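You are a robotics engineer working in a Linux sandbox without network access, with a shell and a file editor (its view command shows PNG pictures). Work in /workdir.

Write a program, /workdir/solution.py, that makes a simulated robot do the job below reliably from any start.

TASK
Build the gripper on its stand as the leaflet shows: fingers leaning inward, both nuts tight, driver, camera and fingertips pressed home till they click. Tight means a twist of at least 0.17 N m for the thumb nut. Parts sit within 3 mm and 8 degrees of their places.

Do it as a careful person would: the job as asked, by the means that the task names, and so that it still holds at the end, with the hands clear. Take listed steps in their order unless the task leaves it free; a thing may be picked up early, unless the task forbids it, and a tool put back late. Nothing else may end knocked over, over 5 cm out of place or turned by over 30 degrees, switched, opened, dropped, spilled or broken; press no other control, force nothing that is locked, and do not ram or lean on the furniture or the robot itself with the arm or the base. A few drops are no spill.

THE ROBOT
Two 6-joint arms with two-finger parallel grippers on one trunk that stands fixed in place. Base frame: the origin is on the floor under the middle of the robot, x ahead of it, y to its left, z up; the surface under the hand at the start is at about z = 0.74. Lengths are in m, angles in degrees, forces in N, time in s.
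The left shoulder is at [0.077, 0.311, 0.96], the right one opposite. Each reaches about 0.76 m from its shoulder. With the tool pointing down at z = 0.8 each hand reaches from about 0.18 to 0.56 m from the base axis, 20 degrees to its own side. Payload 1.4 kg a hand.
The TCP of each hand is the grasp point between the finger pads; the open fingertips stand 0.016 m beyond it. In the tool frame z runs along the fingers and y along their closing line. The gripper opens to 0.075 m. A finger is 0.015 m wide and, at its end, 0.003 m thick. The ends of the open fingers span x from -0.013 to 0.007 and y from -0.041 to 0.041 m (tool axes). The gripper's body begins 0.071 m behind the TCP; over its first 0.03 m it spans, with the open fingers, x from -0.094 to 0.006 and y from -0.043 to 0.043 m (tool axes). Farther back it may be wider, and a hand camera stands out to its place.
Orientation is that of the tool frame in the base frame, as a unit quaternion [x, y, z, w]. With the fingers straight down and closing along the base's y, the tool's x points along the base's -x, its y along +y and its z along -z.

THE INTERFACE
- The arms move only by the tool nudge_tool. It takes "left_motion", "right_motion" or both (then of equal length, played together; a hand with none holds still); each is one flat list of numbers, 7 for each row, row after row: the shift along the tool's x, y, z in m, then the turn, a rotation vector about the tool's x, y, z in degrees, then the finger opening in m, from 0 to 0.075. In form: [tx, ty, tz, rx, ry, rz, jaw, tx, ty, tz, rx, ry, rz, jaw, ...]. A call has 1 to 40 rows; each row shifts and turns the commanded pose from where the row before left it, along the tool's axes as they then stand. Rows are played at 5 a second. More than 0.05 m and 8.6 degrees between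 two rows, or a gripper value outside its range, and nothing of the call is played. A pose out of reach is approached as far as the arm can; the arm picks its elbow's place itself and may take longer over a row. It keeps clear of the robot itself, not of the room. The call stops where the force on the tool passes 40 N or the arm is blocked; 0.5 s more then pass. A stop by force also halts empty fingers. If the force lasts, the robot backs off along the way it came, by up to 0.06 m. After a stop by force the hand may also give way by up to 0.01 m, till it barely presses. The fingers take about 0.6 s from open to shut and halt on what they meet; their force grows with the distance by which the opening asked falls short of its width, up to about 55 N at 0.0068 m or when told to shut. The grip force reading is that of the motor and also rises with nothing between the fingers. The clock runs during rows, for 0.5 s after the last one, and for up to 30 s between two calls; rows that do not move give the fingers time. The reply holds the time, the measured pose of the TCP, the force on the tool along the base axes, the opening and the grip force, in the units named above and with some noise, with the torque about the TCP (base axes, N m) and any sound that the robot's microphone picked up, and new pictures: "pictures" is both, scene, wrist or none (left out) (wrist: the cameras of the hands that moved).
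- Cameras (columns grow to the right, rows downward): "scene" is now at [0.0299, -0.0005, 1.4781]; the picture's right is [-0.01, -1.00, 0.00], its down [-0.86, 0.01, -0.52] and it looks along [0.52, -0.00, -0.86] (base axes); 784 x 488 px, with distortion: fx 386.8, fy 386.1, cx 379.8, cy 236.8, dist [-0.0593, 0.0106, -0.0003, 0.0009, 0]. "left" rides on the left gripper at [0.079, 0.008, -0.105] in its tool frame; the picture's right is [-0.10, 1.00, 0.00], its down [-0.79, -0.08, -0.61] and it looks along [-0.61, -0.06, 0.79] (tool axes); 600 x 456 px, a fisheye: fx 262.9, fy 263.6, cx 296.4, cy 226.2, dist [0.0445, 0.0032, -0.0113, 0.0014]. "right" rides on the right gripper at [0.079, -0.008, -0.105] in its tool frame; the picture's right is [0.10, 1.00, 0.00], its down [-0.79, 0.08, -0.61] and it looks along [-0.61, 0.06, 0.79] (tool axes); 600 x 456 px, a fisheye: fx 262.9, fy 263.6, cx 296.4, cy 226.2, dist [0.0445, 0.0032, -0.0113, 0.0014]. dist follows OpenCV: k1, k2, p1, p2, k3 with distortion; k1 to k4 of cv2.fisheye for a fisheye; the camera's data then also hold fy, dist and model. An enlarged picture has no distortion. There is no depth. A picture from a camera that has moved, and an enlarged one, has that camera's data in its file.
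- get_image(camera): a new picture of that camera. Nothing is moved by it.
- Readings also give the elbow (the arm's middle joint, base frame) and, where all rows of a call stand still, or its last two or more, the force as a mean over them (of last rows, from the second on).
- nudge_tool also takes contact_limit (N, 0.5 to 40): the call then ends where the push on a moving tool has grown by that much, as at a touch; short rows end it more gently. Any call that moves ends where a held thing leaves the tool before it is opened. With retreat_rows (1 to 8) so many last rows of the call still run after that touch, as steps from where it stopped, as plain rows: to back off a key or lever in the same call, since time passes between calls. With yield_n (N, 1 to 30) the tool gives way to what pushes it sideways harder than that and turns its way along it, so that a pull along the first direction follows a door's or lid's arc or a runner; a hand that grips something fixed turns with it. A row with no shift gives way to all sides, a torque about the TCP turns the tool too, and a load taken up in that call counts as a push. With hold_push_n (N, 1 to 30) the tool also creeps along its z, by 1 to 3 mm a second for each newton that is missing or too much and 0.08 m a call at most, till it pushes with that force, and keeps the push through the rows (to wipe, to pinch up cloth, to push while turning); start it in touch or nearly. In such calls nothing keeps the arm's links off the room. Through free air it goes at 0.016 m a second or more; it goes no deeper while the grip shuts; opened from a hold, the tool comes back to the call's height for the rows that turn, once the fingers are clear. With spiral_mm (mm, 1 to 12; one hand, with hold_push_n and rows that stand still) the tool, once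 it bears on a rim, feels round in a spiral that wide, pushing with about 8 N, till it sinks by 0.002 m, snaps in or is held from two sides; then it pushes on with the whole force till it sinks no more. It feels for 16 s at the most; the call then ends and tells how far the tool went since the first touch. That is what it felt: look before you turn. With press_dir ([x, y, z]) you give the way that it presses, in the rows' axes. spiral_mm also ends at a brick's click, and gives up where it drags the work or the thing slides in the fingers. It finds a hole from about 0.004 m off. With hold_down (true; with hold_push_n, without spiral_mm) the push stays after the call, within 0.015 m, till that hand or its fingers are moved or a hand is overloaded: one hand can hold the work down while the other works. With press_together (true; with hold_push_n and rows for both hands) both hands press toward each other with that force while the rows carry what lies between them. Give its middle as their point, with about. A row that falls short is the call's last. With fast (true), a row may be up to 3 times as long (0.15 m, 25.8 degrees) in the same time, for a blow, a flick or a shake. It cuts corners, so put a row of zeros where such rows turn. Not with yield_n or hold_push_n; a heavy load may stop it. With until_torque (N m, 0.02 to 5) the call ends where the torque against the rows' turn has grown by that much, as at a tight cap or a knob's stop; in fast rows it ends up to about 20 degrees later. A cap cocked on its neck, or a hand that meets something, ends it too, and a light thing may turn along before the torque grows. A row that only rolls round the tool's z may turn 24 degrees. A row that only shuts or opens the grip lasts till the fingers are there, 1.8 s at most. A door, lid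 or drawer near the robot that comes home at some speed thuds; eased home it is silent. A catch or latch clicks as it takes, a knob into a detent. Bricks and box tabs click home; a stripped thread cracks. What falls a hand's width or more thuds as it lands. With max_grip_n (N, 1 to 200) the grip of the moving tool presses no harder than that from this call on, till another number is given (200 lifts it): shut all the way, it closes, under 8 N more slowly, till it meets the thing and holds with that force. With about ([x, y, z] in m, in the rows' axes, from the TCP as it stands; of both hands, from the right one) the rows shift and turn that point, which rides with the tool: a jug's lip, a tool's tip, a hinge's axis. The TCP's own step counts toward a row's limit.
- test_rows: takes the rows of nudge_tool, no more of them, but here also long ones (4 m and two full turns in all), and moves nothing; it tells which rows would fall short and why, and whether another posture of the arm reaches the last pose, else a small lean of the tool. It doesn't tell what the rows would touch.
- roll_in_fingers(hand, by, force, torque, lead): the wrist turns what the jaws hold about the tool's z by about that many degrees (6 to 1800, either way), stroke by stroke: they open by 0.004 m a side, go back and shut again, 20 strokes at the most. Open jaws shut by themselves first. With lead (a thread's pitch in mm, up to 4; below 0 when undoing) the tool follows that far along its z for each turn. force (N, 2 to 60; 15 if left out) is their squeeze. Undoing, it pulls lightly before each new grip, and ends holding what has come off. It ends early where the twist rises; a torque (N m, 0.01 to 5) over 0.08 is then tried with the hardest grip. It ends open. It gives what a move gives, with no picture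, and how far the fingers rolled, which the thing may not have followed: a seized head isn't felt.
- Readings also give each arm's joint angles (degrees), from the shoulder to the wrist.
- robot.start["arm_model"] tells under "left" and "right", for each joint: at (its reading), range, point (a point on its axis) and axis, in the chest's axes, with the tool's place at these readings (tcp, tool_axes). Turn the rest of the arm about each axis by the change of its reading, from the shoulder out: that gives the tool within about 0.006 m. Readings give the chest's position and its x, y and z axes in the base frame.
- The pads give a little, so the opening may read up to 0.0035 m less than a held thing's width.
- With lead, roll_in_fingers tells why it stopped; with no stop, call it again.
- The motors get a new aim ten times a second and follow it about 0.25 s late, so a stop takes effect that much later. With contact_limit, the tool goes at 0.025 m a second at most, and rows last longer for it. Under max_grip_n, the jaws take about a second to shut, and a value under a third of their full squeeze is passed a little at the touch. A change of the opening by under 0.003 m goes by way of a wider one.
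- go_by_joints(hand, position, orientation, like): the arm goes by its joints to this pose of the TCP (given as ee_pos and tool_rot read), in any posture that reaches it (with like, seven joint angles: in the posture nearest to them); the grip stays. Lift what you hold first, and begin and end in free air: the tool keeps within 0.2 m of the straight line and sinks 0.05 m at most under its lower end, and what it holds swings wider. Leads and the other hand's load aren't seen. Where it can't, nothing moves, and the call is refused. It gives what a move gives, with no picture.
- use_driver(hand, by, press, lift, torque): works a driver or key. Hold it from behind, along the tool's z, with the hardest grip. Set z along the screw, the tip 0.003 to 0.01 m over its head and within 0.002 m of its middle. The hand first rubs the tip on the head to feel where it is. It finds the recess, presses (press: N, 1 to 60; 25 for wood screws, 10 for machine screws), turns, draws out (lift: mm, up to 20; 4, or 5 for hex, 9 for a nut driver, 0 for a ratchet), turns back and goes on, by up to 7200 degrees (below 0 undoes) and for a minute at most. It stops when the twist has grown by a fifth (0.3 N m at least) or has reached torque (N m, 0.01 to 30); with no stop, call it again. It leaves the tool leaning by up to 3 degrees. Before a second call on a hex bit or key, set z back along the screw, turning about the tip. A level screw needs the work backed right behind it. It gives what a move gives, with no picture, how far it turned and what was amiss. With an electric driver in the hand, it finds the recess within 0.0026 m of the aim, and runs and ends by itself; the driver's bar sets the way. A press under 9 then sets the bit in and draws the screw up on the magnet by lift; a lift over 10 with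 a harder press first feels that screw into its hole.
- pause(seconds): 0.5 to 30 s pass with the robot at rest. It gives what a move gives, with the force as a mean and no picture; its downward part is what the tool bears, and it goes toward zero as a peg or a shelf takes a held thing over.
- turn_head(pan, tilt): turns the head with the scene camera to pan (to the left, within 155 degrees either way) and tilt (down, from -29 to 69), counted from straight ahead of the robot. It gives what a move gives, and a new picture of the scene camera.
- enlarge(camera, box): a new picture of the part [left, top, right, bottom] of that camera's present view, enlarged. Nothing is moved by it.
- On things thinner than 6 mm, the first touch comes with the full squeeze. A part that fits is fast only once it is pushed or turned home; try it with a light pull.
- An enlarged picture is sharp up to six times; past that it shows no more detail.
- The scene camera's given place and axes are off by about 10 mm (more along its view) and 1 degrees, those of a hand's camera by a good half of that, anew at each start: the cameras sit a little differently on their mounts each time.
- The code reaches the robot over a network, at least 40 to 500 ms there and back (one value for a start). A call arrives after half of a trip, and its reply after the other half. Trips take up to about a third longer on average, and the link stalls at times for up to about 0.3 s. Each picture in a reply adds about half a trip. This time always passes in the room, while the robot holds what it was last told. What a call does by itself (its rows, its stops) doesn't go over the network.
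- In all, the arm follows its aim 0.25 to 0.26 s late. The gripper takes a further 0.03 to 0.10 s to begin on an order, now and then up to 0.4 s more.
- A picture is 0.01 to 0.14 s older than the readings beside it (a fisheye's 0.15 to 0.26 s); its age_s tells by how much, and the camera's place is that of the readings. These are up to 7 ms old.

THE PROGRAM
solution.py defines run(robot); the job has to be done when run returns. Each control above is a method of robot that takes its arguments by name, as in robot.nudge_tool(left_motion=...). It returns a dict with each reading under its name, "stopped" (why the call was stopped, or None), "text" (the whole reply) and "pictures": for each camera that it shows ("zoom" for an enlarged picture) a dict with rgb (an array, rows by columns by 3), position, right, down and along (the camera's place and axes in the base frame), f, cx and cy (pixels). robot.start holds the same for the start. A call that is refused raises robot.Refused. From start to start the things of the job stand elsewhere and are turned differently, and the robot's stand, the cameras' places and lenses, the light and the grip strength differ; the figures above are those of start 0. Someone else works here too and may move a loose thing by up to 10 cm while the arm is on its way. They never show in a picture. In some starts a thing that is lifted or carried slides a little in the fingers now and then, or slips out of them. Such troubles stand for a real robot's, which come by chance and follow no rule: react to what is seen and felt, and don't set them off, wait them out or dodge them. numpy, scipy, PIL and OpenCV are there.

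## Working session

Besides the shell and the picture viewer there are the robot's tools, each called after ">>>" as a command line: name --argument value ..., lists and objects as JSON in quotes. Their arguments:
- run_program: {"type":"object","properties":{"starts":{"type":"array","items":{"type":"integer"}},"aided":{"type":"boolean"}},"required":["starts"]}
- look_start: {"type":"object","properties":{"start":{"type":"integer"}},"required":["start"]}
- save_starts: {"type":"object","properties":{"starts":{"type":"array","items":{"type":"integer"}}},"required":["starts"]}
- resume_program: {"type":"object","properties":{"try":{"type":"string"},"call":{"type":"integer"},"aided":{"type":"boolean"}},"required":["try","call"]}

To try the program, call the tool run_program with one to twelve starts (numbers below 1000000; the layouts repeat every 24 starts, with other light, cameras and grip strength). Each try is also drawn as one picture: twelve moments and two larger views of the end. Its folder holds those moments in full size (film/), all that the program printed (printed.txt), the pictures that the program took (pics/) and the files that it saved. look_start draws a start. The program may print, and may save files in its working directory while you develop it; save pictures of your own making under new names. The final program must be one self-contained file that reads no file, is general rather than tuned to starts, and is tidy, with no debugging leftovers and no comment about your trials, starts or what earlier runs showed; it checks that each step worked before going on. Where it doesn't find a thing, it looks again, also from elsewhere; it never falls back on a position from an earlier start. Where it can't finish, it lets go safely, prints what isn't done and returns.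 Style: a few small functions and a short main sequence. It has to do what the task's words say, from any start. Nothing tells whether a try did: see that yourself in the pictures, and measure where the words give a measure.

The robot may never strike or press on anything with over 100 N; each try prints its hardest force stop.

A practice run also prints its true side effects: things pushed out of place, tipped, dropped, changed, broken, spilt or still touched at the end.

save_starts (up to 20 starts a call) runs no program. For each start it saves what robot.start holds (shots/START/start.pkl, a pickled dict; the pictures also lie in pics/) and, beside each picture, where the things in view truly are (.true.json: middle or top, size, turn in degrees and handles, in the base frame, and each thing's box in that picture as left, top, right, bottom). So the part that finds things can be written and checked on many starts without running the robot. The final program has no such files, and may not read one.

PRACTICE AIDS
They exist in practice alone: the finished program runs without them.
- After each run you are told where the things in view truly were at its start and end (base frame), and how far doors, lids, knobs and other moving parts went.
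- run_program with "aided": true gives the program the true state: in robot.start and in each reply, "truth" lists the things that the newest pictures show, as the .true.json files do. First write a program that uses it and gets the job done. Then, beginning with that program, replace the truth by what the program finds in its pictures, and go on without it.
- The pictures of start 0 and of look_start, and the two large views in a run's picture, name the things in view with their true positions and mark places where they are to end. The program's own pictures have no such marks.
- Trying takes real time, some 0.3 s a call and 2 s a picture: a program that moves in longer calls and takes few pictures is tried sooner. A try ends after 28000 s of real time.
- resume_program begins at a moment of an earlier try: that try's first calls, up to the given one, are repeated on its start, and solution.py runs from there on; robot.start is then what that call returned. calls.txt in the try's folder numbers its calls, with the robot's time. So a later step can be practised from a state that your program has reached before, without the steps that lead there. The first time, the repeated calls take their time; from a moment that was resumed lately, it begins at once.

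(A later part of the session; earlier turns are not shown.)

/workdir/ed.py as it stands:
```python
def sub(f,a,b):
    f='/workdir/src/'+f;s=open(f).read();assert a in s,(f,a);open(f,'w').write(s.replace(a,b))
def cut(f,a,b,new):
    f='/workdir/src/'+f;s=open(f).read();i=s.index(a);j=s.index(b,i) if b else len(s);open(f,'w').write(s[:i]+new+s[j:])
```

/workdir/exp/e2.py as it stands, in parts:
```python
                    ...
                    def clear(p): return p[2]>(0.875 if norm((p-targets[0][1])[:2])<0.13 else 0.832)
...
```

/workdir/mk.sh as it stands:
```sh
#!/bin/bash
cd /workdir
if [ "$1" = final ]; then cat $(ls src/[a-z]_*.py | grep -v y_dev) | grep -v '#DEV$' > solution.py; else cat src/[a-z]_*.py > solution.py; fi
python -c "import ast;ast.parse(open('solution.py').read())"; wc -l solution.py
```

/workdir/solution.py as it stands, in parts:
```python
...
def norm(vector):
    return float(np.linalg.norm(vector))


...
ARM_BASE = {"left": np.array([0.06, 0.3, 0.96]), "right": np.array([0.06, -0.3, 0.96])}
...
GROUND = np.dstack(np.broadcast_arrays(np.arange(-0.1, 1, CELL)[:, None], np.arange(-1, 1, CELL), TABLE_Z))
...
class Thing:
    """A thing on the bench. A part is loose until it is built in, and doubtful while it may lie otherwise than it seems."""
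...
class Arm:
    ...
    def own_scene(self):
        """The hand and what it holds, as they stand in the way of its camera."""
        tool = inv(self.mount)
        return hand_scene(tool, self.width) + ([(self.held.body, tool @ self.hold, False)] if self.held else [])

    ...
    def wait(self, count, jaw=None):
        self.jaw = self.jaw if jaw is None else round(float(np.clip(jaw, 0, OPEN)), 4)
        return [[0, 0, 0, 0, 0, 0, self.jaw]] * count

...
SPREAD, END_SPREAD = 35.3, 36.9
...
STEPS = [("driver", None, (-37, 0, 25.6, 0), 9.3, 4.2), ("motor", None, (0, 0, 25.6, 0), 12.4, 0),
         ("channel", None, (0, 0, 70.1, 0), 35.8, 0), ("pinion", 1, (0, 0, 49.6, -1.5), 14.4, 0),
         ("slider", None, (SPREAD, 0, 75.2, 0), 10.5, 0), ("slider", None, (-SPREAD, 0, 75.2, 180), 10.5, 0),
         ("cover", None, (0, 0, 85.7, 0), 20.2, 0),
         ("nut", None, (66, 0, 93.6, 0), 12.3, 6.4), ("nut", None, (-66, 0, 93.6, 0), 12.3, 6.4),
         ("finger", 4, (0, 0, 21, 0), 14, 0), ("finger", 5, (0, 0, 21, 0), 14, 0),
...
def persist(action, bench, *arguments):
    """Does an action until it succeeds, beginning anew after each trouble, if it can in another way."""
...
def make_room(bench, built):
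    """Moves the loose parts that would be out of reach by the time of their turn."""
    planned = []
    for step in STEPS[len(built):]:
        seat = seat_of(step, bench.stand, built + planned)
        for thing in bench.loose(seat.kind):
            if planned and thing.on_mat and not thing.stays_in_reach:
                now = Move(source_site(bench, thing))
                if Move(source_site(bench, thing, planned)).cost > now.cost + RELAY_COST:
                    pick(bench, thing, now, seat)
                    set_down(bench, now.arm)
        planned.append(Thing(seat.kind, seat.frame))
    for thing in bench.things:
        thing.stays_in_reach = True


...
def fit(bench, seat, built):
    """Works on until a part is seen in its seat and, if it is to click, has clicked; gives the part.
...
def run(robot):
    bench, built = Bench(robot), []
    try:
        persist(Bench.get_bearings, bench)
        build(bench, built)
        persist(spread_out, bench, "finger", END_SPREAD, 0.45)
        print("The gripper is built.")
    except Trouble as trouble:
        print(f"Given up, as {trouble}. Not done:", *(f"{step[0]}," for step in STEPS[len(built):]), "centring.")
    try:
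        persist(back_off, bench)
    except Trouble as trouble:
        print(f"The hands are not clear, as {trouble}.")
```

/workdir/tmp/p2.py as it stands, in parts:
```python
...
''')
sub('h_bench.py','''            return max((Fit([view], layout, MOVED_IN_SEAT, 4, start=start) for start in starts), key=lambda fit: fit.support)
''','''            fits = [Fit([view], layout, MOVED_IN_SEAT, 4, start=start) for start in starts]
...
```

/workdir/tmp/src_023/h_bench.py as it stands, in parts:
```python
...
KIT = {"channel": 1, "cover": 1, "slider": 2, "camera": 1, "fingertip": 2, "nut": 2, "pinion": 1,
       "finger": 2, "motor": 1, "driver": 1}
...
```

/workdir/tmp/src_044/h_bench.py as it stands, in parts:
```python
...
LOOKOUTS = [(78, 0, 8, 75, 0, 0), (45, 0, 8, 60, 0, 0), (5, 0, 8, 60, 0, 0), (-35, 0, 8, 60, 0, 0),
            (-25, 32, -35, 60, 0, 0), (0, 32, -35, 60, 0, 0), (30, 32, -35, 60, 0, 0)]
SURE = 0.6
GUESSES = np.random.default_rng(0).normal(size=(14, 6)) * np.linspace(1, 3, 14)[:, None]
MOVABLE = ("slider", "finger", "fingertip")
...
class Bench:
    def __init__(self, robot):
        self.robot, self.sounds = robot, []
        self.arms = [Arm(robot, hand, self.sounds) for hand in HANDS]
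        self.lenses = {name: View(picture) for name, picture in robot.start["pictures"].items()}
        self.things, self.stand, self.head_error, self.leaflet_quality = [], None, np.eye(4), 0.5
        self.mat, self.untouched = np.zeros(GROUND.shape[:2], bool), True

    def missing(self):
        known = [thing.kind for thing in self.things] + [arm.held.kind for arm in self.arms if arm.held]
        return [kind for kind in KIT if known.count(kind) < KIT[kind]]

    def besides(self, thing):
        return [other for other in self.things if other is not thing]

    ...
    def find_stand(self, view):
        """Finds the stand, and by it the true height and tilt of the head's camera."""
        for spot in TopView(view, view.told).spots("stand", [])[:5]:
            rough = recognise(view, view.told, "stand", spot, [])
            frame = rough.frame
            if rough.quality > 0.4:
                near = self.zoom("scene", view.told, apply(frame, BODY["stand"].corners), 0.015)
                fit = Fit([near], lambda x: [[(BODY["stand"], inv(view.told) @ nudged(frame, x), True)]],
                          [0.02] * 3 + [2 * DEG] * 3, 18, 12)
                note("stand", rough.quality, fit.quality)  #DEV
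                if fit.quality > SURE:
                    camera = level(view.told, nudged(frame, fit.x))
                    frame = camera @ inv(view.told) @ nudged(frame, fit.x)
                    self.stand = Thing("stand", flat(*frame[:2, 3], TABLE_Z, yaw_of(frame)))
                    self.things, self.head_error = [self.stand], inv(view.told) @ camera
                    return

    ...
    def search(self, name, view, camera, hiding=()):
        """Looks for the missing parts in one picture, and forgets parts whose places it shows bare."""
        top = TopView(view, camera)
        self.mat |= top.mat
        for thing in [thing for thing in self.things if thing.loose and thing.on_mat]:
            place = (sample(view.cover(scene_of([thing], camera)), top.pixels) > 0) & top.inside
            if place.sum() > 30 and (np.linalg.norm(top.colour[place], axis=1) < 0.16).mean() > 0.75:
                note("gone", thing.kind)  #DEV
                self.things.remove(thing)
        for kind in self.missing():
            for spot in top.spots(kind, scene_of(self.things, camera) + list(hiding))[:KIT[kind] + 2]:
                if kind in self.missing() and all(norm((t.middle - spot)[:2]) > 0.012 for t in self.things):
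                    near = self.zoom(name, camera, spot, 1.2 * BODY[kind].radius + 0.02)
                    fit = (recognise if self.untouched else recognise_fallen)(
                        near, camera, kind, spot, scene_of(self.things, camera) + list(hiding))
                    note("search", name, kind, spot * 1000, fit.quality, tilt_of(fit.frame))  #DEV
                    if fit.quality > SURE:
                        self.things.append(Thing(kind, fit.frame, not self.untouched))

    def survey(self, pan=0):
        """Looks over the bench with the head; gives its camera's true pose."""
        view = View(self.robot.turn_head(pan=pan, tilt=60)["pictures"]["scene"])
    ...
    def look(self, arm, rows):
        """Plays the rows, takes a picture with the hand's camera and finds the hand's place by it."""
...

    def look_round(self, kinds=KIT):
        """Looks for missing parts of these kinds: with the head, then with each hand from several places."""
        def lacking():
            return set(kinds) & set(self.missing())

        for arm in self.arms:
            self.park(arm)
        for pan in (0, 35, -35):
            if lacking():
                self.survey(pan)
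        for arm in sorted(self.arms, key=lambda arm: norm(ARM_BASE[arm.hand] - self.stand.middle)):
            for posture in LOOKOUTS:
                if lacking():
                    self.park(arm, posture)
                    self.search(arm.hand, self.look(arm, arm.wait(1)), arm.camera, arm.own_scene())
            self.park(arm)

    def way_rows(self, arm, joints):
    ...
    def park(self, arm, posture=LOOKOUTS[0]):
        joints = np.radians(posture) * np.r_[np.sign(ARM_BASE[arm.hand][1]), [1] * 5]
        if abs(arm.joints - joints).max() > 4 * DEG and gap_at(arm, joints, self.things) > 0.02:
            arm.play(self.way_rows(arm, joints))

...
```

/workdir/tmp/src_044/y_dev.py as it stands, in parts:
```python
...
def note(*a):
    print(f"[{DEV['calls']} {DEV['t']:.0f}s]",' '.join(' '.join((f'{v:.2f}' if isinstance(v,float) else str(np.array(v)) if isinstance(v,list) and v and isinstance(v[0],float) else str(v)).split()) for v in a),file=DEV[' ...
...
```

View /workdir/tmp/m168.png

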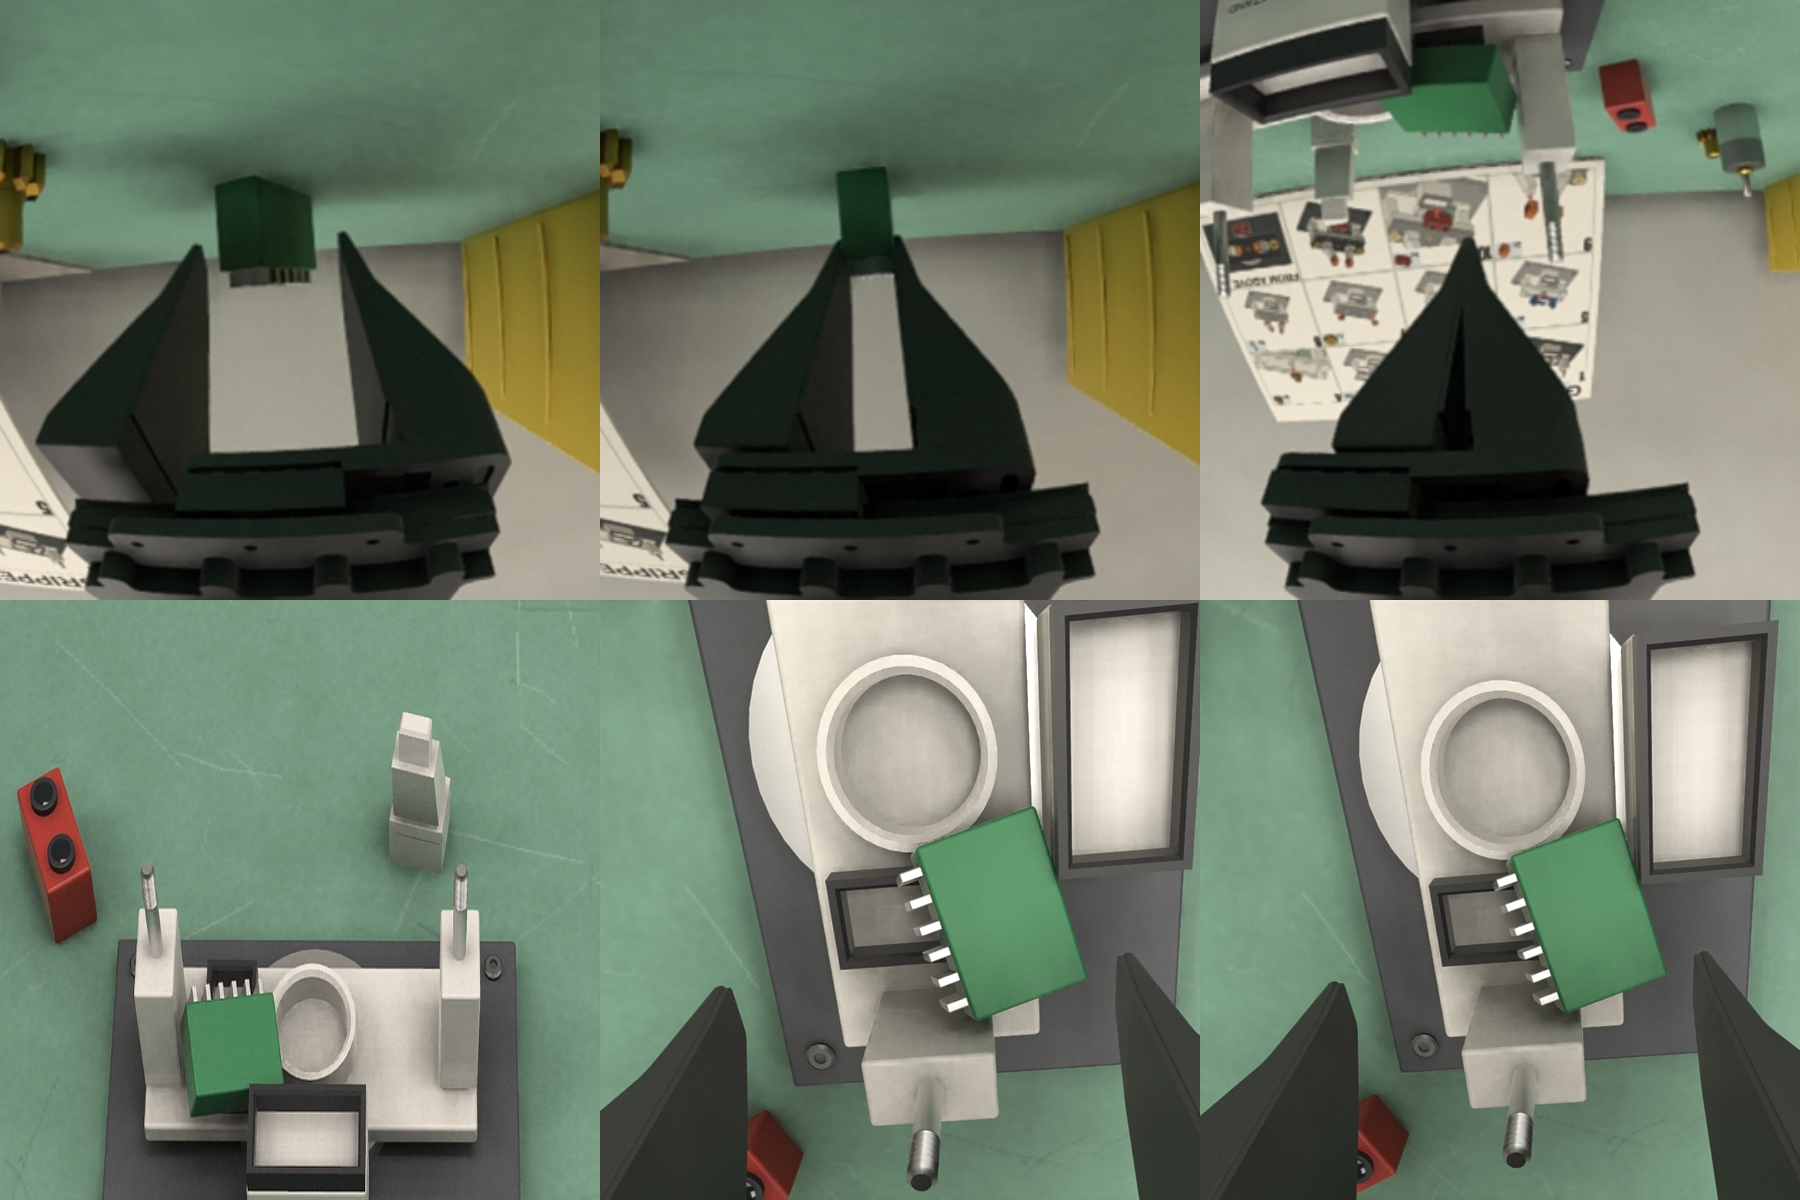

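```bash
cd /workdir && for s in 153 171 151; do echo == $s; cat runs/044_start$s/printed.txt | cut -c1-300; grep -n -v "s nudge_tool$\|s enlarge$\|s turn_head$" runs/044_start$s/calls.txt | cut -c1-200; done; cat src/g_plan.py src/c_models.py
```

```text
== 153
trouble: stopped in row 1 (right hand): the force on the tool passed its limit at 40 N (the readings are from after the stop); the commanded pose is now the measured one
The gripper is built.
1:1 1.5 s go_by_joints
3:3 7.1 s go_by_joints
108:108 277.2 s go_by_joints
256:256 836.4 s go_by_joints
267:267 865.5 s go_by_joints
361:361 1184.1 s go_by_joints
370:370 1200.8 s go_by_joints
== 171
trouble: stopped in row 9 (right hand): the force on the tool passed its limit at 46 N (the readings are from after the stop); the commanded pose is now the measured one
trouble: stopped in row 6 (right hand): the held thing left the tool; the commanded pose is now the measured one
The gripper is built.
1:1 1.1 s go_by_joints
3:3 5.7 s go_by_joints
45:45 92.0 s go_by_joints
289:289 861.7 s go_by_joints
298:298 879.4 s go_by_joints
430:430 1287.6 s go_by_joints
440:440 1313.1 s go_by_joints
== 151
trouble: the cover slipped out of the fingers
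The gripper is built.
1:1 1.1 s go_by_joints
3:3 6.2 s go_by_joints
196:196 516.1 s go_by_joints
330:330 956.5 s go_by_joints
339:339 973.8 s go_by_joints
440:440 1307.5 s go_by_joints
449:449 1323.8 s go_by_joints


# ---------------------------------------------------------------- choosing grasps and ways

PAD = np.array([0, 0, 8 * MM])
ROOMY = 0.03
ROUND = range(0, 360, 15)
ACROSS_X, ACROSS_Y = (90, 270), (0, 180)

# Where the pads may take each part: point (mm), ways to face, width (mm), and a cost for the poorer ones.
GRIPS = {
    "driver": [((0, y, z), ACROSS_X, 16, (y / 9) ** 2 + (z - 12) / 5) for y in (0, 10, -10, 17, -17) for z in (20, 26)]
              + [((x, 0, z), ACROSS_Y, 40, abs(x) + (z - 20) / 5) for x in (0, 5, -5) for z in (20, 26)],
    "motor": [((0, 0, z), ROUND, 32, (z - 28) / 8) for z in (28, 36)],
    "channel": [((x, 0, 11), ACROSS_Y, 55.7, (x / 20) ** 2) for x in (0, 18, -18, 36, -36, 60, -60)],
    "pinion": [((0, 0, 18.5), range(0, 360, 12), 13.1, 0), ((0, 0, 4.5), range(0, 360, 18), 23.2, 1.6)],
    "slider": [((0, 0, 23), ACROSS_X, 12, 0), ((0, 0, 23), ACROSS_Y, 16, 0.5)],
    "cover": [((x, 0, 8), ACROSS_Y, 56, (x / 20) ** 2) for x in (0, 18, -18, 36, -36, 60, -60)],
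    "nut": [((0, 0, 10.5), ROUND, 23.7, 0)],
    "finger": [((-2, 0, 32), ACROSS_Y, 21.2, 0), ((-6, 0, 42), ACROSS_Y, 20.6, 0.5), ((-12, 0, 63.5), ACROSS_X, 8, 1.5)],
    "fingertip": [((0, y, z), ACROSS_X, 15, (abs(y) + z - 14) / 2) for y in (0, 6, -6) for z in (14, 20)]
                 + [((0, 0, z), ACROSS_Y, 21, (z - 14) / 2) for z in (14, 20)],
    "camera": [((0, y, z), ACROSS_X, 44, abs(y) / 2 + (z - 20) / 2) for y in (0, 7, -7) for z in (20, 24)]
              + [((x, 0, z), ACROSS_Y, 22, (x / 9) ** 2 + (z - 20) / 2) for x in (0, 10, -10, 18, -18) for z in (20, 24)],
}


class Grasp:
    """A pose of the tool in a part's frame."""

    def __init__(self, tool, width, cost=0.0):
        self.tool, self.width, self.cost, self.point = tool, width, cost, apply(tool, PAD)


def grasp_at(point, yaw, pitch, width, cost):
    tool = flat(*np.multiply(point, MM), yaw) @ pose(matrix=rot(EY * (180 - pitch) * DEG)) @ pose(-PAD)
    return Grasp(tool, width * MM, cost)


def grasps_of(kind, pitches):
    return [grasp_at(point, yaw, pitch, width, cost)
            for point, yaws, width, cost in GRIPS[kind] for yaw in yaws for pitch in pitches]


GRASPS = {kind: grasps_of(kind, (-20, -10, 0, 10, *range(18, 63, 4))) for kind in GRIPS}


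def clearance(arm, tool, opening, things, joints=None, load=None):
    """The least gap between the arm and the things, the robot's own platform and, but for the fingers, the table.

    The platform counts both where it is and where the robot, going by its readings, takes it to be."""
    movers = [(body, frame, 0.0 if body in JAWS else 0.004) for body, frame, _ in hand_scene(tool, opening)]
    movers += [(LENS, tool, 0.002)] + ([(load[0], tool @ load[1], 0.0)] if load else [])
    frames = links(arm.hand, arm.solve(tool)[0] if joints is None else joints)
    bones = np.vstack([np.linspace(frames[2][:3, 3], frames[3][:3, 3], 7), frames[4][:3, 3]])
    platforms = [(PLATFORM, pose(arm.base), 0.012), (PLATFORM, tool @ inv(frames[-1]), 0.009)]
    gap = min([ROOMY] + [apply(frame, body.corners)[:, 2].min() - TABLE_Z for body, frame, spare in movers if spare])
    for other, there, shy in [(t.body, t.frame, 0.0) for t in things] + platforms:
        back, middle = inv(there), apply(there, other.middle)
        gap = other.gap(apply(back, bones), gap + 0.05) - 0.05
        for body, frame, spare in movers:
            if norm(apply(frame, body.middle) - middle) < body.radius + other.radius + gap:
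                gap = other.gap(apply(back @ frame, body.probes), gap + spare + shy)
                gap = body.gap(apply(inv(frame) @ there, other.probes), gap) - spare - shy
    return gap


def strain(arm, tools, rise):
    """A cost for working at these poses and that far above them: more near a mishap, infinite out of reach."""
    above = tools.copy()
    above[..., 2, 3] += rise
    room = np.minimum(arm.solve(tools)[1], arm.solve(above)[1] + 1)
    lean = np.degrees(np.arccos(np.clip(-0.985 * tools[..., 2, 2] - 0.174 * tools[..., 2, 0], -1, 1)))
    low = (tools[..., 2, :3] @ OUTERMOST.T).min(-1) + tools[..., 2, 3] - TABLE_Z
    cost = (lean / 25) ** 2 + (np.maximum(12 - room, 0) / 4) ** 2
    for mishap in arm.mishaps:
        cost = cost + 4 * np.exp(-(((tools - mishap) / (0.5, 0.5, 0.5, 0.1)) ** 2).sum((-1, -2)))
    return np.where((room > 3) & (low > 5 * MM), cost, np.inf)


class Site:
    """The poses in which a part may lie at one end of a move, with the cost of each arm and grasp there."""

    def __init__(self, arms, grasps, frames, things, spare, rise, weight=1.0):
        self.arms, self.grasps, self.frames, self.things = arms, grasps, np.array(frames), things
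        self.spare, self.rise, self.checked = np.broadcast_to(spare, len(frames)), rise, set()
        self.tools = self.frames[None] @ np.array([grasp.tool for grasp in grasps])[:, None]
        self.cost = weight * (np.array([strain(arm, self.tools, rise) for arm in arms])
                              + np.array([grasp.cost for grasp in grasps])[:, None] / 2)

    def check(self, arm, grasp, frame):
        """Adds the cost of a tight spot to one choice; false if that had not been done yet."""
        if (arm, grasp, frame) in self.checked:
            return True
        self.checked.add((arm, grasp, frame))
        gap, opening = ROOMY, min(self.grasps[grasp].width + self.spare[frame], OPEN)
        for rise in (0, self.rise / 2, self.rise):
            if gap > MM:
                tool = shifted(self.tools[grasp, frame], EZ * rise)
                gap = min(gap, clearance(self.arms[arm], tool, opening, self.things))
        self.cost[arm, grasp, frame] += (max(6 * MM - gap, 0) / (2.5 * MM)) ** 2 if gap > MM else np.inf
        return False


def cheapest(costs):
    return tuple(map(int, np.unravel_index(costs.argmin(), costs.shape)))


class Move:
    """The arm and grasp that best suit all the sites, and the pose at the first. With none, the cost is infinite."""

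    def __init__(self, *sites):
        while True:
            total = sum(site.cost.min(2) for site in sites)
            arm, grasp = cheapest(total)
            frames = [int(site.cost[arm, grasp].argmin()) for site in sites]
            if np.isinf(total.min()) or all(site.check(arm, grasp, frame) for site, frame in zip(sites, frames)):
                break
        first, self.cost = sites[0], total.min()
        self.arm, self.grasp, self.frame = first.arms[arm], first.grasps[grasp], first.frames[frames[0]]
        self.opening = min(self.grasp.width + first.spare[frames[0]], OPEN)


def best_stop(held, anew, target):
    """The pose on the mat in which to leave a held part so that a new grasp can bring it to the target."""
    far = np.linalg.norm(held.frames[:, :3, 3] - held.arms[0].tool[:3, 3], axis=1)
    while True:
        onward = anew.cost + target.cost.min(2, keepdims=True)
        total = held.cost[0, 0] + np.minimum(onward.min((0, 1)), 50) + 3 * far
        stop = int(total.argmin())
        choice = cheapest(onward[..., stop])
        if np.isinf(total[stop]):
            raise Trouble("there is no room on the mat")
        if all([held.check(0, 0, stop), anew.check(*choice, stop), target.check(*choice, *cheapest(target.cost[choice]))]):
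            return held.frames[stop]


def raised(arm, joints, height, outward=0.0):
    """Joint readings with the tool at least that high, drawn in as far as that takes."""
    tool = arm.truly(joints)
    away = unit((tool[:3, 3] - ARM_BASE[arm.hand]) * (1, 1, 0))
    tools = np.array([shifted(tool, EZ * max(height - tool[2, 3], 0) + away * (outward - back))
                      for back in np.arange(0, 0.25, 0.005)])
    found, room = arm.solve(tools)
    return within_limits(found[np.minimum(room, min(5, arm.solve(tool)[1] - 0.5)).argmax()])


def spaced(arm, corners):
    """Joint readings along straight legs between the corners, one row apart: slower at the corners and far out."""
    way, shares = [corners[0]], np.linspace(0, 1, 13)
    for a, b in zip(corners, corners[1:]):
        tools = [links(arm.hand, a + share * (b - a))[-1] for share in shares]
        stretch = np.diff([6 / np.sin(arm.bend(a + share * (b - a)) / 2) for share in shares])
        steps = np.maximum([max(d / 0.036, angle / 7) for d, angle in map(apart, tools, tools[1:])], abs(stretch))
        length = np.r_[0, np.cumsum(steps)]
        if length[-1] > 0.02:
            marks = np.cumsum([0.4] + [1] * int(length[-1] + 0.3) + [0.4])
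            way += [a + share * (b - a) for share in np.interp(marks * length[-1] / marks[-1], length, shares)]
    return way


def gap_at(arm, joints, things):
    """The least gap that the arm and its load leave at these joint readings."""
    tool, load = arm.truly(joints), arm.held and (arm.held.body, arm.hold)
    lowest = apply(tool @ load[1], load[0].corners)[:, 2].min() if load else apply(tool, 2 * PAD)[2]
    return min(clearance(arm, tool, max(arm.width, arm.jaw), things, joints, load), lowest - TABLE_Z)


def find_way(arm, end, things):
    """Joint readings that lead from the present command to those of end, clear of everything."""
    start = solve_joints(arm.hand, arm.command)[0]
    ends = [(arm.truly(joints), gap_at(arm, joints, things)) for joints in (start, end)]

    def spare(joints):
        """By how much the gap exceeds what is wanted; near the ends less is wanted."""
        tool = arm.truly(joints)
        wanted = [gap - 0.4 * abs(gap) - 2 * MM + 0.4 * norm((tool - there)[:2, 3]) + 0.7 * MM * apart(tool, there)[1]
                  for there, gap in ends]
        return gap_at(arm, joints, things) - min(ROOMY - MM, *wanted)

    best = (-np.inf, None)
    for outward in (0, 0.07, -0.08):
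        for height in TABLE_Z + np.array([0, 0.1, 0.13, 0.16, 0.19, 0.22, 0.26, 0.3]):
            way = spaced(arm, [start, raised(arm, start, height, outward), raised(arm, end, height, outward), end])
            least = 0.0
            for joints in way[1:]:
                if least > best[0]:
                    least = min(least, spare(joints))
            if least >= 0:
                return way
            best = max(best, (least, way), key=lambda item: item[0])
    note("tight way", best[0] * 1000)  #DEV
    if best[0] < -0.02:
        raise Trouble("there is no clear way for the arm")
    return best[1]


# ---------------------------------------------------------------- the kit (mm, from the middle of each underside)

SIDES = (1, -1)


def socket(x, y, length, width, z0, z1):
    return [box(x, y, length + 5.9, width + 5.9, z0, z1), box(x, y, length, width, z0, z1 - 1, hole=True),
            box(x, y, length, width, z1 - 1, z1, -0.95, hole=True)]


def pin(x, radius, z0, z1):
    return [rod(x, 0, radius, z0, z1 - 1), rod(x, 0, radius, z1 - 1, z1, 0.9)]


def stand_solids():
    solids = [box(0, -10, 190, 120, 0, 9.7, bevel=1.7), rod(0, 0, 40, 9.7, 18),
              box(0, 0, 150.3, 56.4, 18, 25.6, bevel=1.4), rod(0, 0, 20, 25.6, 38),
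              rod(0, 0, 16.5, 25.6, 36.4, hole=True), rod(0, 0, 16.5, 36.4, 38, -1.45, hole=True),
              box(0, -46, 52, 29.6, 9.7, 44, bevel=1.4),
              *socket(-37, 0, 16.85, 40.7, 25.6, 34.9), *socket(0, -46, 44.8, 22.8, 44, 52.9)]
    for s in SIDES:
        solids += [box(s * 66.5, 0, 17.1, 30.2, 25.6, 70.1, bevel=1.4), *pin(s * 66, 2.9, 70.1, 105.9)]
        solids += [rod(s * 84, y, 3.9, 9.7, 11.1) for y in (-59, 39)]
    return solids


def pinion_solids():
    tooth = [(r, s * w, z) for r, w in ((7, 1.34), (9.92, 1.34), (11.8, 0.52)) for s in SIDES for z in (0, 7.4)]
    tooth += [(7, 0, 9.65), (10.6, 0, 9.65)]
    return [rod(0, 0, 7.7, 0, 9.6), *pin(0, 6.55, 9.6, 22), rod(0, 0, 3.24, 0, 22, hole=True),
            *(Solid(apply(flat(0, 0, 0, 18 + 36 * k), tooth)) for k in range(10))]


def slider_solids():
    tooth = np.array([(s * w, y, z) for y, w in ((12.42, 2.22), (8.15, 0.68)) for s in SIDES for z in (2, 9.87)])
    return [box(0, 0, 18, 40.7, 0, 9.87, bevel=0.7), box(0, 0, 12, 16, 9.87, 33.5), box(0, 0, 12, 16, 33.5, 35, 1.5),
            box(-28, 16.385, 38, 7.93, 0, 9.87, bevel=0.7),
            *(Solid(tooth - EX * (13.06 + 2 * np.pi * k)) for k in range(6))]


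def finger_solids():
    return [box(0, 0, 22, 26, 0, 20), Solid(square(-9, 9, -11, 11, 20) + square(-19, -5, -10, 10, 54)),
            box(-12, 0, 8, 14, 54, 66), box(-12, 0, 8, 14, 66, 67.5, 1)]


BODY = {kind: Body(solids) for kind, solids in {
    "stand": stand_solids(),
    "leaflet": [Solid(square(-212.5, 212.5, 0, 1, 1) + square(-212.5, 212.5, 147, 148, 266)),
                Solid(square(-205, 205, 3, 187, 0) + square(-205, 205, 146, 147, 260), drawn=False)],
    "driver": [box(0, 0, 16.1, 40, 0, 28, bevel=1.3), *(box(0, y, 13.8, 1.9, 28, 32.8) for y in range(-15, 16, 6))],
    "motor": [rod(0, 0, 16, 0, 25.9), rod(0, 0, 15.93, 25.9, 43.7), *pin(0, 5.95, 43.7, 48), *pin(0, 3, 48, 64)],
    "channel": [box(0, 0, 150, 55.7, 0, 15.6, bevel=0.66), box(0, 0, 112.3, 42.2, 5.1, 15.6, hole=True),
                *(rod(x, 0, r, 0, 15.6, hole=True) for x, r in ((-66, 3.55), (0, 6.6), (66, 3.55)))],
    "pinion": pinion_solids(),
    "slider": slider_solids(),
    "cover": [box(0, 0, 150, 56, 0, 7.9), *(box(s * 36.5, 0, 30.9, 17.4, 0, 7.9, hole=True) for s in SIDES),
              *(rod(x, 0, r, 0, 7.9, hole=True) for x, r in ((-66, 3.4), (0, 7.2), (66, 3.4)))],
    "nut": [rod(0, 0, 7.1, 0, 4.3), rod(0, 0, 11.85, 4.3, 14, bevel=0.6), rod(0, 0, 3.2, 0, 14, hole=True)],
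    "finger": finger_solids(),
    "fingertip": [box(0, 0, 15, 21, 0, 21.9), box(0, 0, 15, 21, 21.9, 25.9, 2.5)],
    "camera": [box(0, 0, 44, 22, 0, 25.9, bevel=1.65), *(rod(s * 12, 0, 6.5, 25.9, 28.7) for s in SIDES)],
}.items()}

KIT = {"channel": 1, "cover": 1, "slider": 2, "camera": 1, "fingertip": 2, "nut": 2, "pinion": 1,
       "finger": 2, "motor": 1, "driver": 1}
# The turn in degrees after which a part looks the same; 0 for a round part.
PERIOD = {"stand": 360, "leaflet": 360, "driver": 180, "motor": 0, "channel": 180, "pinion": 36, "slider": 360,
          "cover": 180, "nut": 0, "finger": 360, "fingertip": 180, "camera": 180}


def symmetries(kind):
    return [flat(0, 0, 0, yaw) for yaw in range(0, 360, PERIOD[kind] or 15)]


def jaw_body(side):
    """One finger of the robot, in the tool frame with the grip shut."""
    cuts = [[(front, side * inner, z), (front, side * thick, z), (back, side * inner, z), (back, side * thin, z)]
            for z, front, back, inner, thick, thin in
            ((12.7, 5.5, -4.9, -0.1, 2.8, 2.8), (-14.3, 6.5, -27.6, 0.4, 7.0, 4.0),
             (-54.7, 8.5, -58.5, 1.8, 21.3, 14.8), (-67.8, 9.2, -75.0, 2.4, 21.0, 14.8))]
    plate = box(-47, side * 8.5, 94, 17, -68, -55.5, drawn=False)
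    return Body([Solid(cuts[k] + cuts[k + 1], drawn=k < 2) for k in range(3)] + [plate], step=1.0)


JAWS = [jaw_body(side) for side in SIDES]
PALM = Body([box(-44, 0, 100, 96, -102, -70), rod(-44, 0, 34, -200, -102)], step=50)
LENS = Body([box(82, 0, 28, 42, -124, -94), box(40, 0, 90, 30, -128, -108)], step=50)
OUTERMOST = MM * np.array([(x, s * y, z) for x, y, z in ((96, 21, -94), (6, 48, -70), (-94, 45, -58)) for s in SIDES])
PLATFORM = Body([box(41, 0, 234, 820, 700, 895), rod(-40, 0, 30, 895, 1450)], step=500)


def hand_scene(tool, opening, traced=False):
    jaws = [(jaw, tool @ pose(EY * side * opening / 2), traced) for jaw, side in zip(JAWS, SIDES)]
    return jaws + [(PALM, tool, False)]
```

```bash
cd /workdir && sed -n 90,112p runs/044_start153/calls.txt | tr '\n' ';'; echo; sed -n 22,50p runs/044_start171/calls.txt | tr '\n' ';'; echo; cat runs/044_start153/pics/000_left.json; echo; ls runs/044_start153/pics | grep png | sed -n 60,110p | tr '\n' ' '; echo;  ls runs/044_start171/pics | grep png | sed -n 18,50p | tr '\n' ' '
```

```text
90 202.7 s nudge_tool;91 202.7 s enlarge;92 204.7 s nudge_tool;93 204.8 s enlarge;94 209.5 s nudge_tool;95 209.5 s enlarge;96 213.6 s nudge_tool;97 213.6 s enlarge;98 215.9 s turn_head;99 250.4 s nudge_tool;100 256.7 s nudge_tool;101 261.5 s nudge_tool;102 265.2 s nudge_tool;103 267.9 s nudge_tool;104 271.1 s nudge_tool;105 272.8 s nudge_tool;106 273.8 s nudge_tool;107 276.4 s nudge_tool;108 277.2 s go_by_joints;109 284.4 s nudge_tool;110 285.5 s turn_head;111 323.5 s nudge_tool;112 326.9 s nudge_tool;
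22 38.5 s nudge_tool;23 42.5 s nudge_tool;24 46.0 s nudge_tool;25 48.9 s nudge_tool;26 51.0 s nudge_tool;27 52.9 s nudge_tool;28 60.7 s nudge_tool;29 61.5 s enlarge;30 64.8 s nudge_tool;31 65.0 s enlarge;32 68.2 s nudge_tool;33 68.5 s enlarge;34 71.7 s nudge_tool;35 72.1 s enlarge;36 74.2 s nudge_tool;37 74.5 s enlarge;38 79.6 s nudge_tool;39 79.9 s enlarge;40 82.8 s nudge_tool;41 83.8 s nudge_tool;42 86.3 s nudge_tool;43 88.2 s nudge_tool;44 91.0 s nudge_tool;45 92.0 s go_by_joints;46 98.9 s nudge_tool;47 100.2 s turn_head;48 102.3 s turn_head;49 109.9 s nudge_tool;50 116.4 s nudge_tool;
{"position": [0.1912, 0.0614, 1.107], "right": [0.1078, 0.9942, 0.0012], "down": [0.7786, -0.0852, 0.6218], "along": [0.6183, -0.0661, -0.7832], "f": 262.9, "cx": 296.4, "cy": 226.2, "fy": 263.6, "dist": [0.0445, 0.0032, -0.0113, 0.0014], "model": "fisheye", "age_s": 0.248}
106_zoom.png 111_zoom.png 113_zoom.png 115_zoom.png 118_zoom.png 120_zoom.png 121_scene.png 124_right.png 125_right.png 126_right.png 128_right.png 129_right.png 130_right.png 136_scene.png 137_right.png 139_right.png 140_right.png 142_right.png 144_zoom.png 146_zoom.png 148_zoom.png 150_zoom.png 152_zoom.png 153_scene.png 154_right.png 155_right.png 156_right.png 157_right.png 159_right.png 161_zoom.png 163_zoom.png 165_zoom.png 167_zoom.png 169_zoom.png 171_zoom.png 172_scene.png 174_scene.png 175_zoom.png 177_right.png 178_right.png 179_right.png 180_right.png 184_right.png 185_zoom.png 187_zoom.png 189_zoom.png 191_zoom.png 193_zoom.png 195_zoom.png 198_scene.png 199_zoom.png 
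022_zoom.png 023_zoom.png 024_scene.png 025_right.png 027_right.png 028_right.png 030_right.png 031_right.png 034_right.png 036_zoom.png 038_zoom.png 041_zoom.png 043_zoom.png 046_zoom.png 049_zoom.png 060_scene.png 061_scene.png 062_left.png 064_left.png 066_left.png 067_left.png 069_left.png 070_left.png 073_left.png 075_zoom.png 077_zoom.png 080_zoom.png 082_zoom.png 084_zoom.png 087_zoom.png 088_scene.png 091_left.png 092_left.png 
```

```bash
cd /workdir && python - <<'E'
import cv2,numpy as np
fs=[('153','126_right'),('153','128_right'),('153','129_right'),('153','130_right'),('171','038_zoom'),('171','043_zoom'),('171','046_zoom'),('171','049_zoom')]
ims=[cv2.imread(f'runs/044_start{s}/pics/{f}.png') for s,f in fs]
ims=[cv2.resize(i if 'right' not in f else i[20:420,100:500],(480,480)) for i,(s,f) in zip(ims,fs)]
cv2.imwrite('tmp/m153.png',np.vstack([np.hstack(ims[:4]),np.hstack(ims[4:])]))
E
```

```text
(no output)
```

View /workdir/tmp/m153.png

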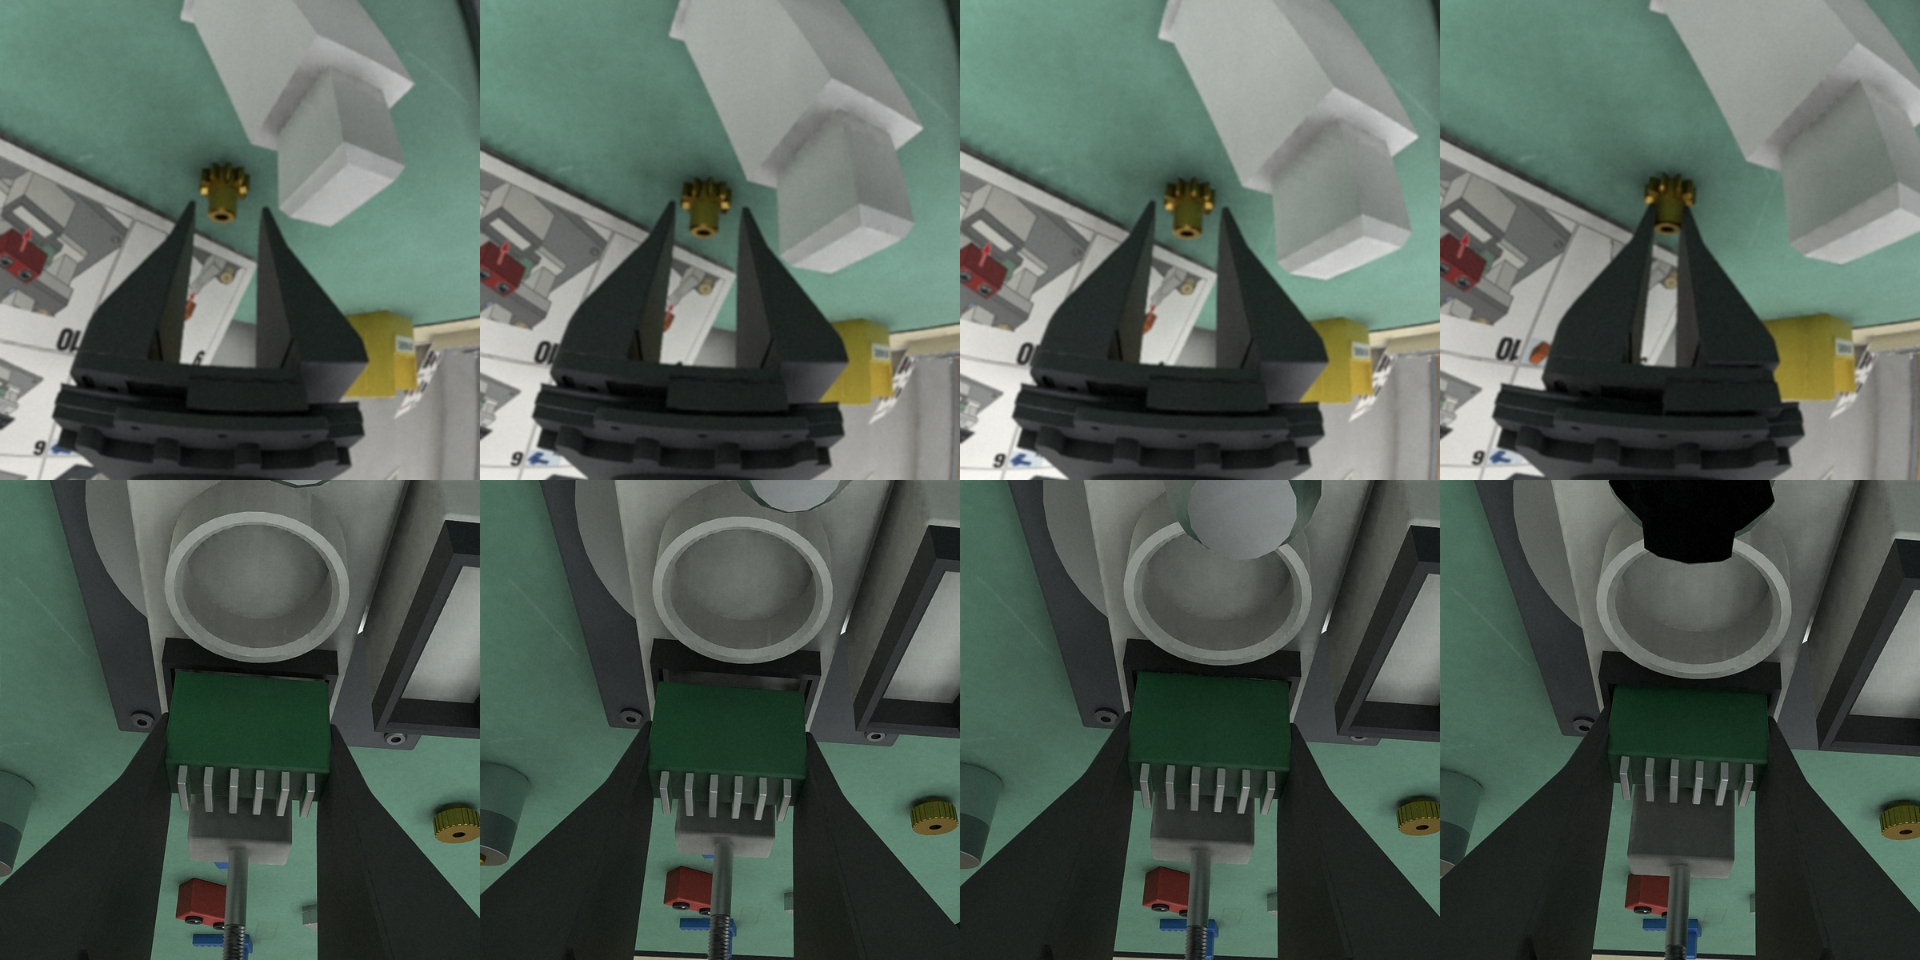

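```bash
cd /workdir && python - <<'E'
exec(open('ed.py').read())
sub('h_bench.py','SURE = 0.6\n','SURE, LIKELY = 0.6, 0.43\n')
sub('h_bench.py','''        self.mat, self.untouched = np.zeros(GROUND.shape[:2], bool), True
''','''        self.mat, self.untouched, self.hunches = np.zeros(GROUND.shape[:2], bool), True, {}
''')
sub('h_bench.py','''    def besides(self, thing):''','''    def may_lie_at(self, kind, spot):
        return kind in self.missing() and all(norm((thing.middle - spot)[:2]) > 0.012 for thing in self.things)

    def besides(self, thing):''')
sub('h_bench.py','''if kind in self.missing() and all(norm((t.middle - spot)[:2]) > 0.012 for t in self.things):''','''if self.may_lie_at(kind, spot):''')
sub('h_bench.py','''                        self.things.append(Thing(kind, fit.frame, not self.untouched))
''','''                        self.things.append(Thing(kind, fit.frame, not self.untouched))
                    elif fit.quality > LIKELY:
                        self.hunches[Thing(kind, fit.frame, True)] = fit.quality
''')
sub('h_bench.py','''    def look_round(self, kinds=KIT):
        """Looks for missing parts of these kinds: with the head, then with each hand from several places."""
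        def lacking():
            return set(kinds) & set(self.missing())

        for arm in self.arms:
            self.park(arm)
        for pan in (0, 35, -35):
            if lacking():
                self.survey(pan)
        for arm in sorted(self.arms, key=lambda arm: norm(ARM_BASE[arm.hand] - self.stand.middle)):
            for posture in LOOKOUTS:
                if lacking():
                    self.park(arm, posture)
                    self.search(arm.hand, self.look(arm, arm.wait(1)), arm.camera, arm.own_scene())
            self.park(arm)
''','''    def look_round(self):
        """Looks for missing parts with the head, then with each hand from several places.

        For a part that no picture shows for sure, the best match is kept, to be examined from close by."""
        self.hunches.clear()
        for arm in self.arms:
            self.park(arm)
        for pan in (0, 35, -35):
            if self.missing():
                self.survey(pan)
        for arm in sorted(self.arms, key=lambda arm: norm(ARM_BASE[arm.hand] - self.stand.middle)):
            for posture in LOOKOUTS:
                if self.missing():
                    self.park(arm, posture)
                    self.search(arm.hand, self.look(arm, arm.wait(1)), arm.camera, arm.own_scene())
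            self.park(arm)
        for thing in sorted(self.hunches, key=self.hunches.get, reverse=True):
            if self.may_lie_at(thing.kind, thing.middle):
                note("! hunch", thing.kind, self.hunches[thing], thing.middle * 1000)  #DEV
                self.things.append(thing)
''')
E
grep -n "look_round" src/*.py; ./mk.sh && python - <<'E'
s=open('solution.py').read()
a="""                    if fit.quality > SURE:
                        self.things.append(Thing(kind, fit.frame, not self.untouched))"""
assert a in s
s=s.replace(a,a.replace("> SURE","> SURE and (kind not in ('channel','motor') or not self.untouched)"))
s=s.replace("for step in STEPS[len(built):]:\n        dev_save","for step in STEPS[len(built):3]:\n        dev_save")
s=s.replace("""        persist(spread_out, bench, "finger", END_SPREAD, 0.45)\n""","")
open('solution.py','w').write(s)
E
```

```text
src/h_bench.py:339:            self.look_round()
src/h_bench.py:342:    def look_round(self):
src/z_main.py:67:        bench.look_round()
2277 solution.py
```

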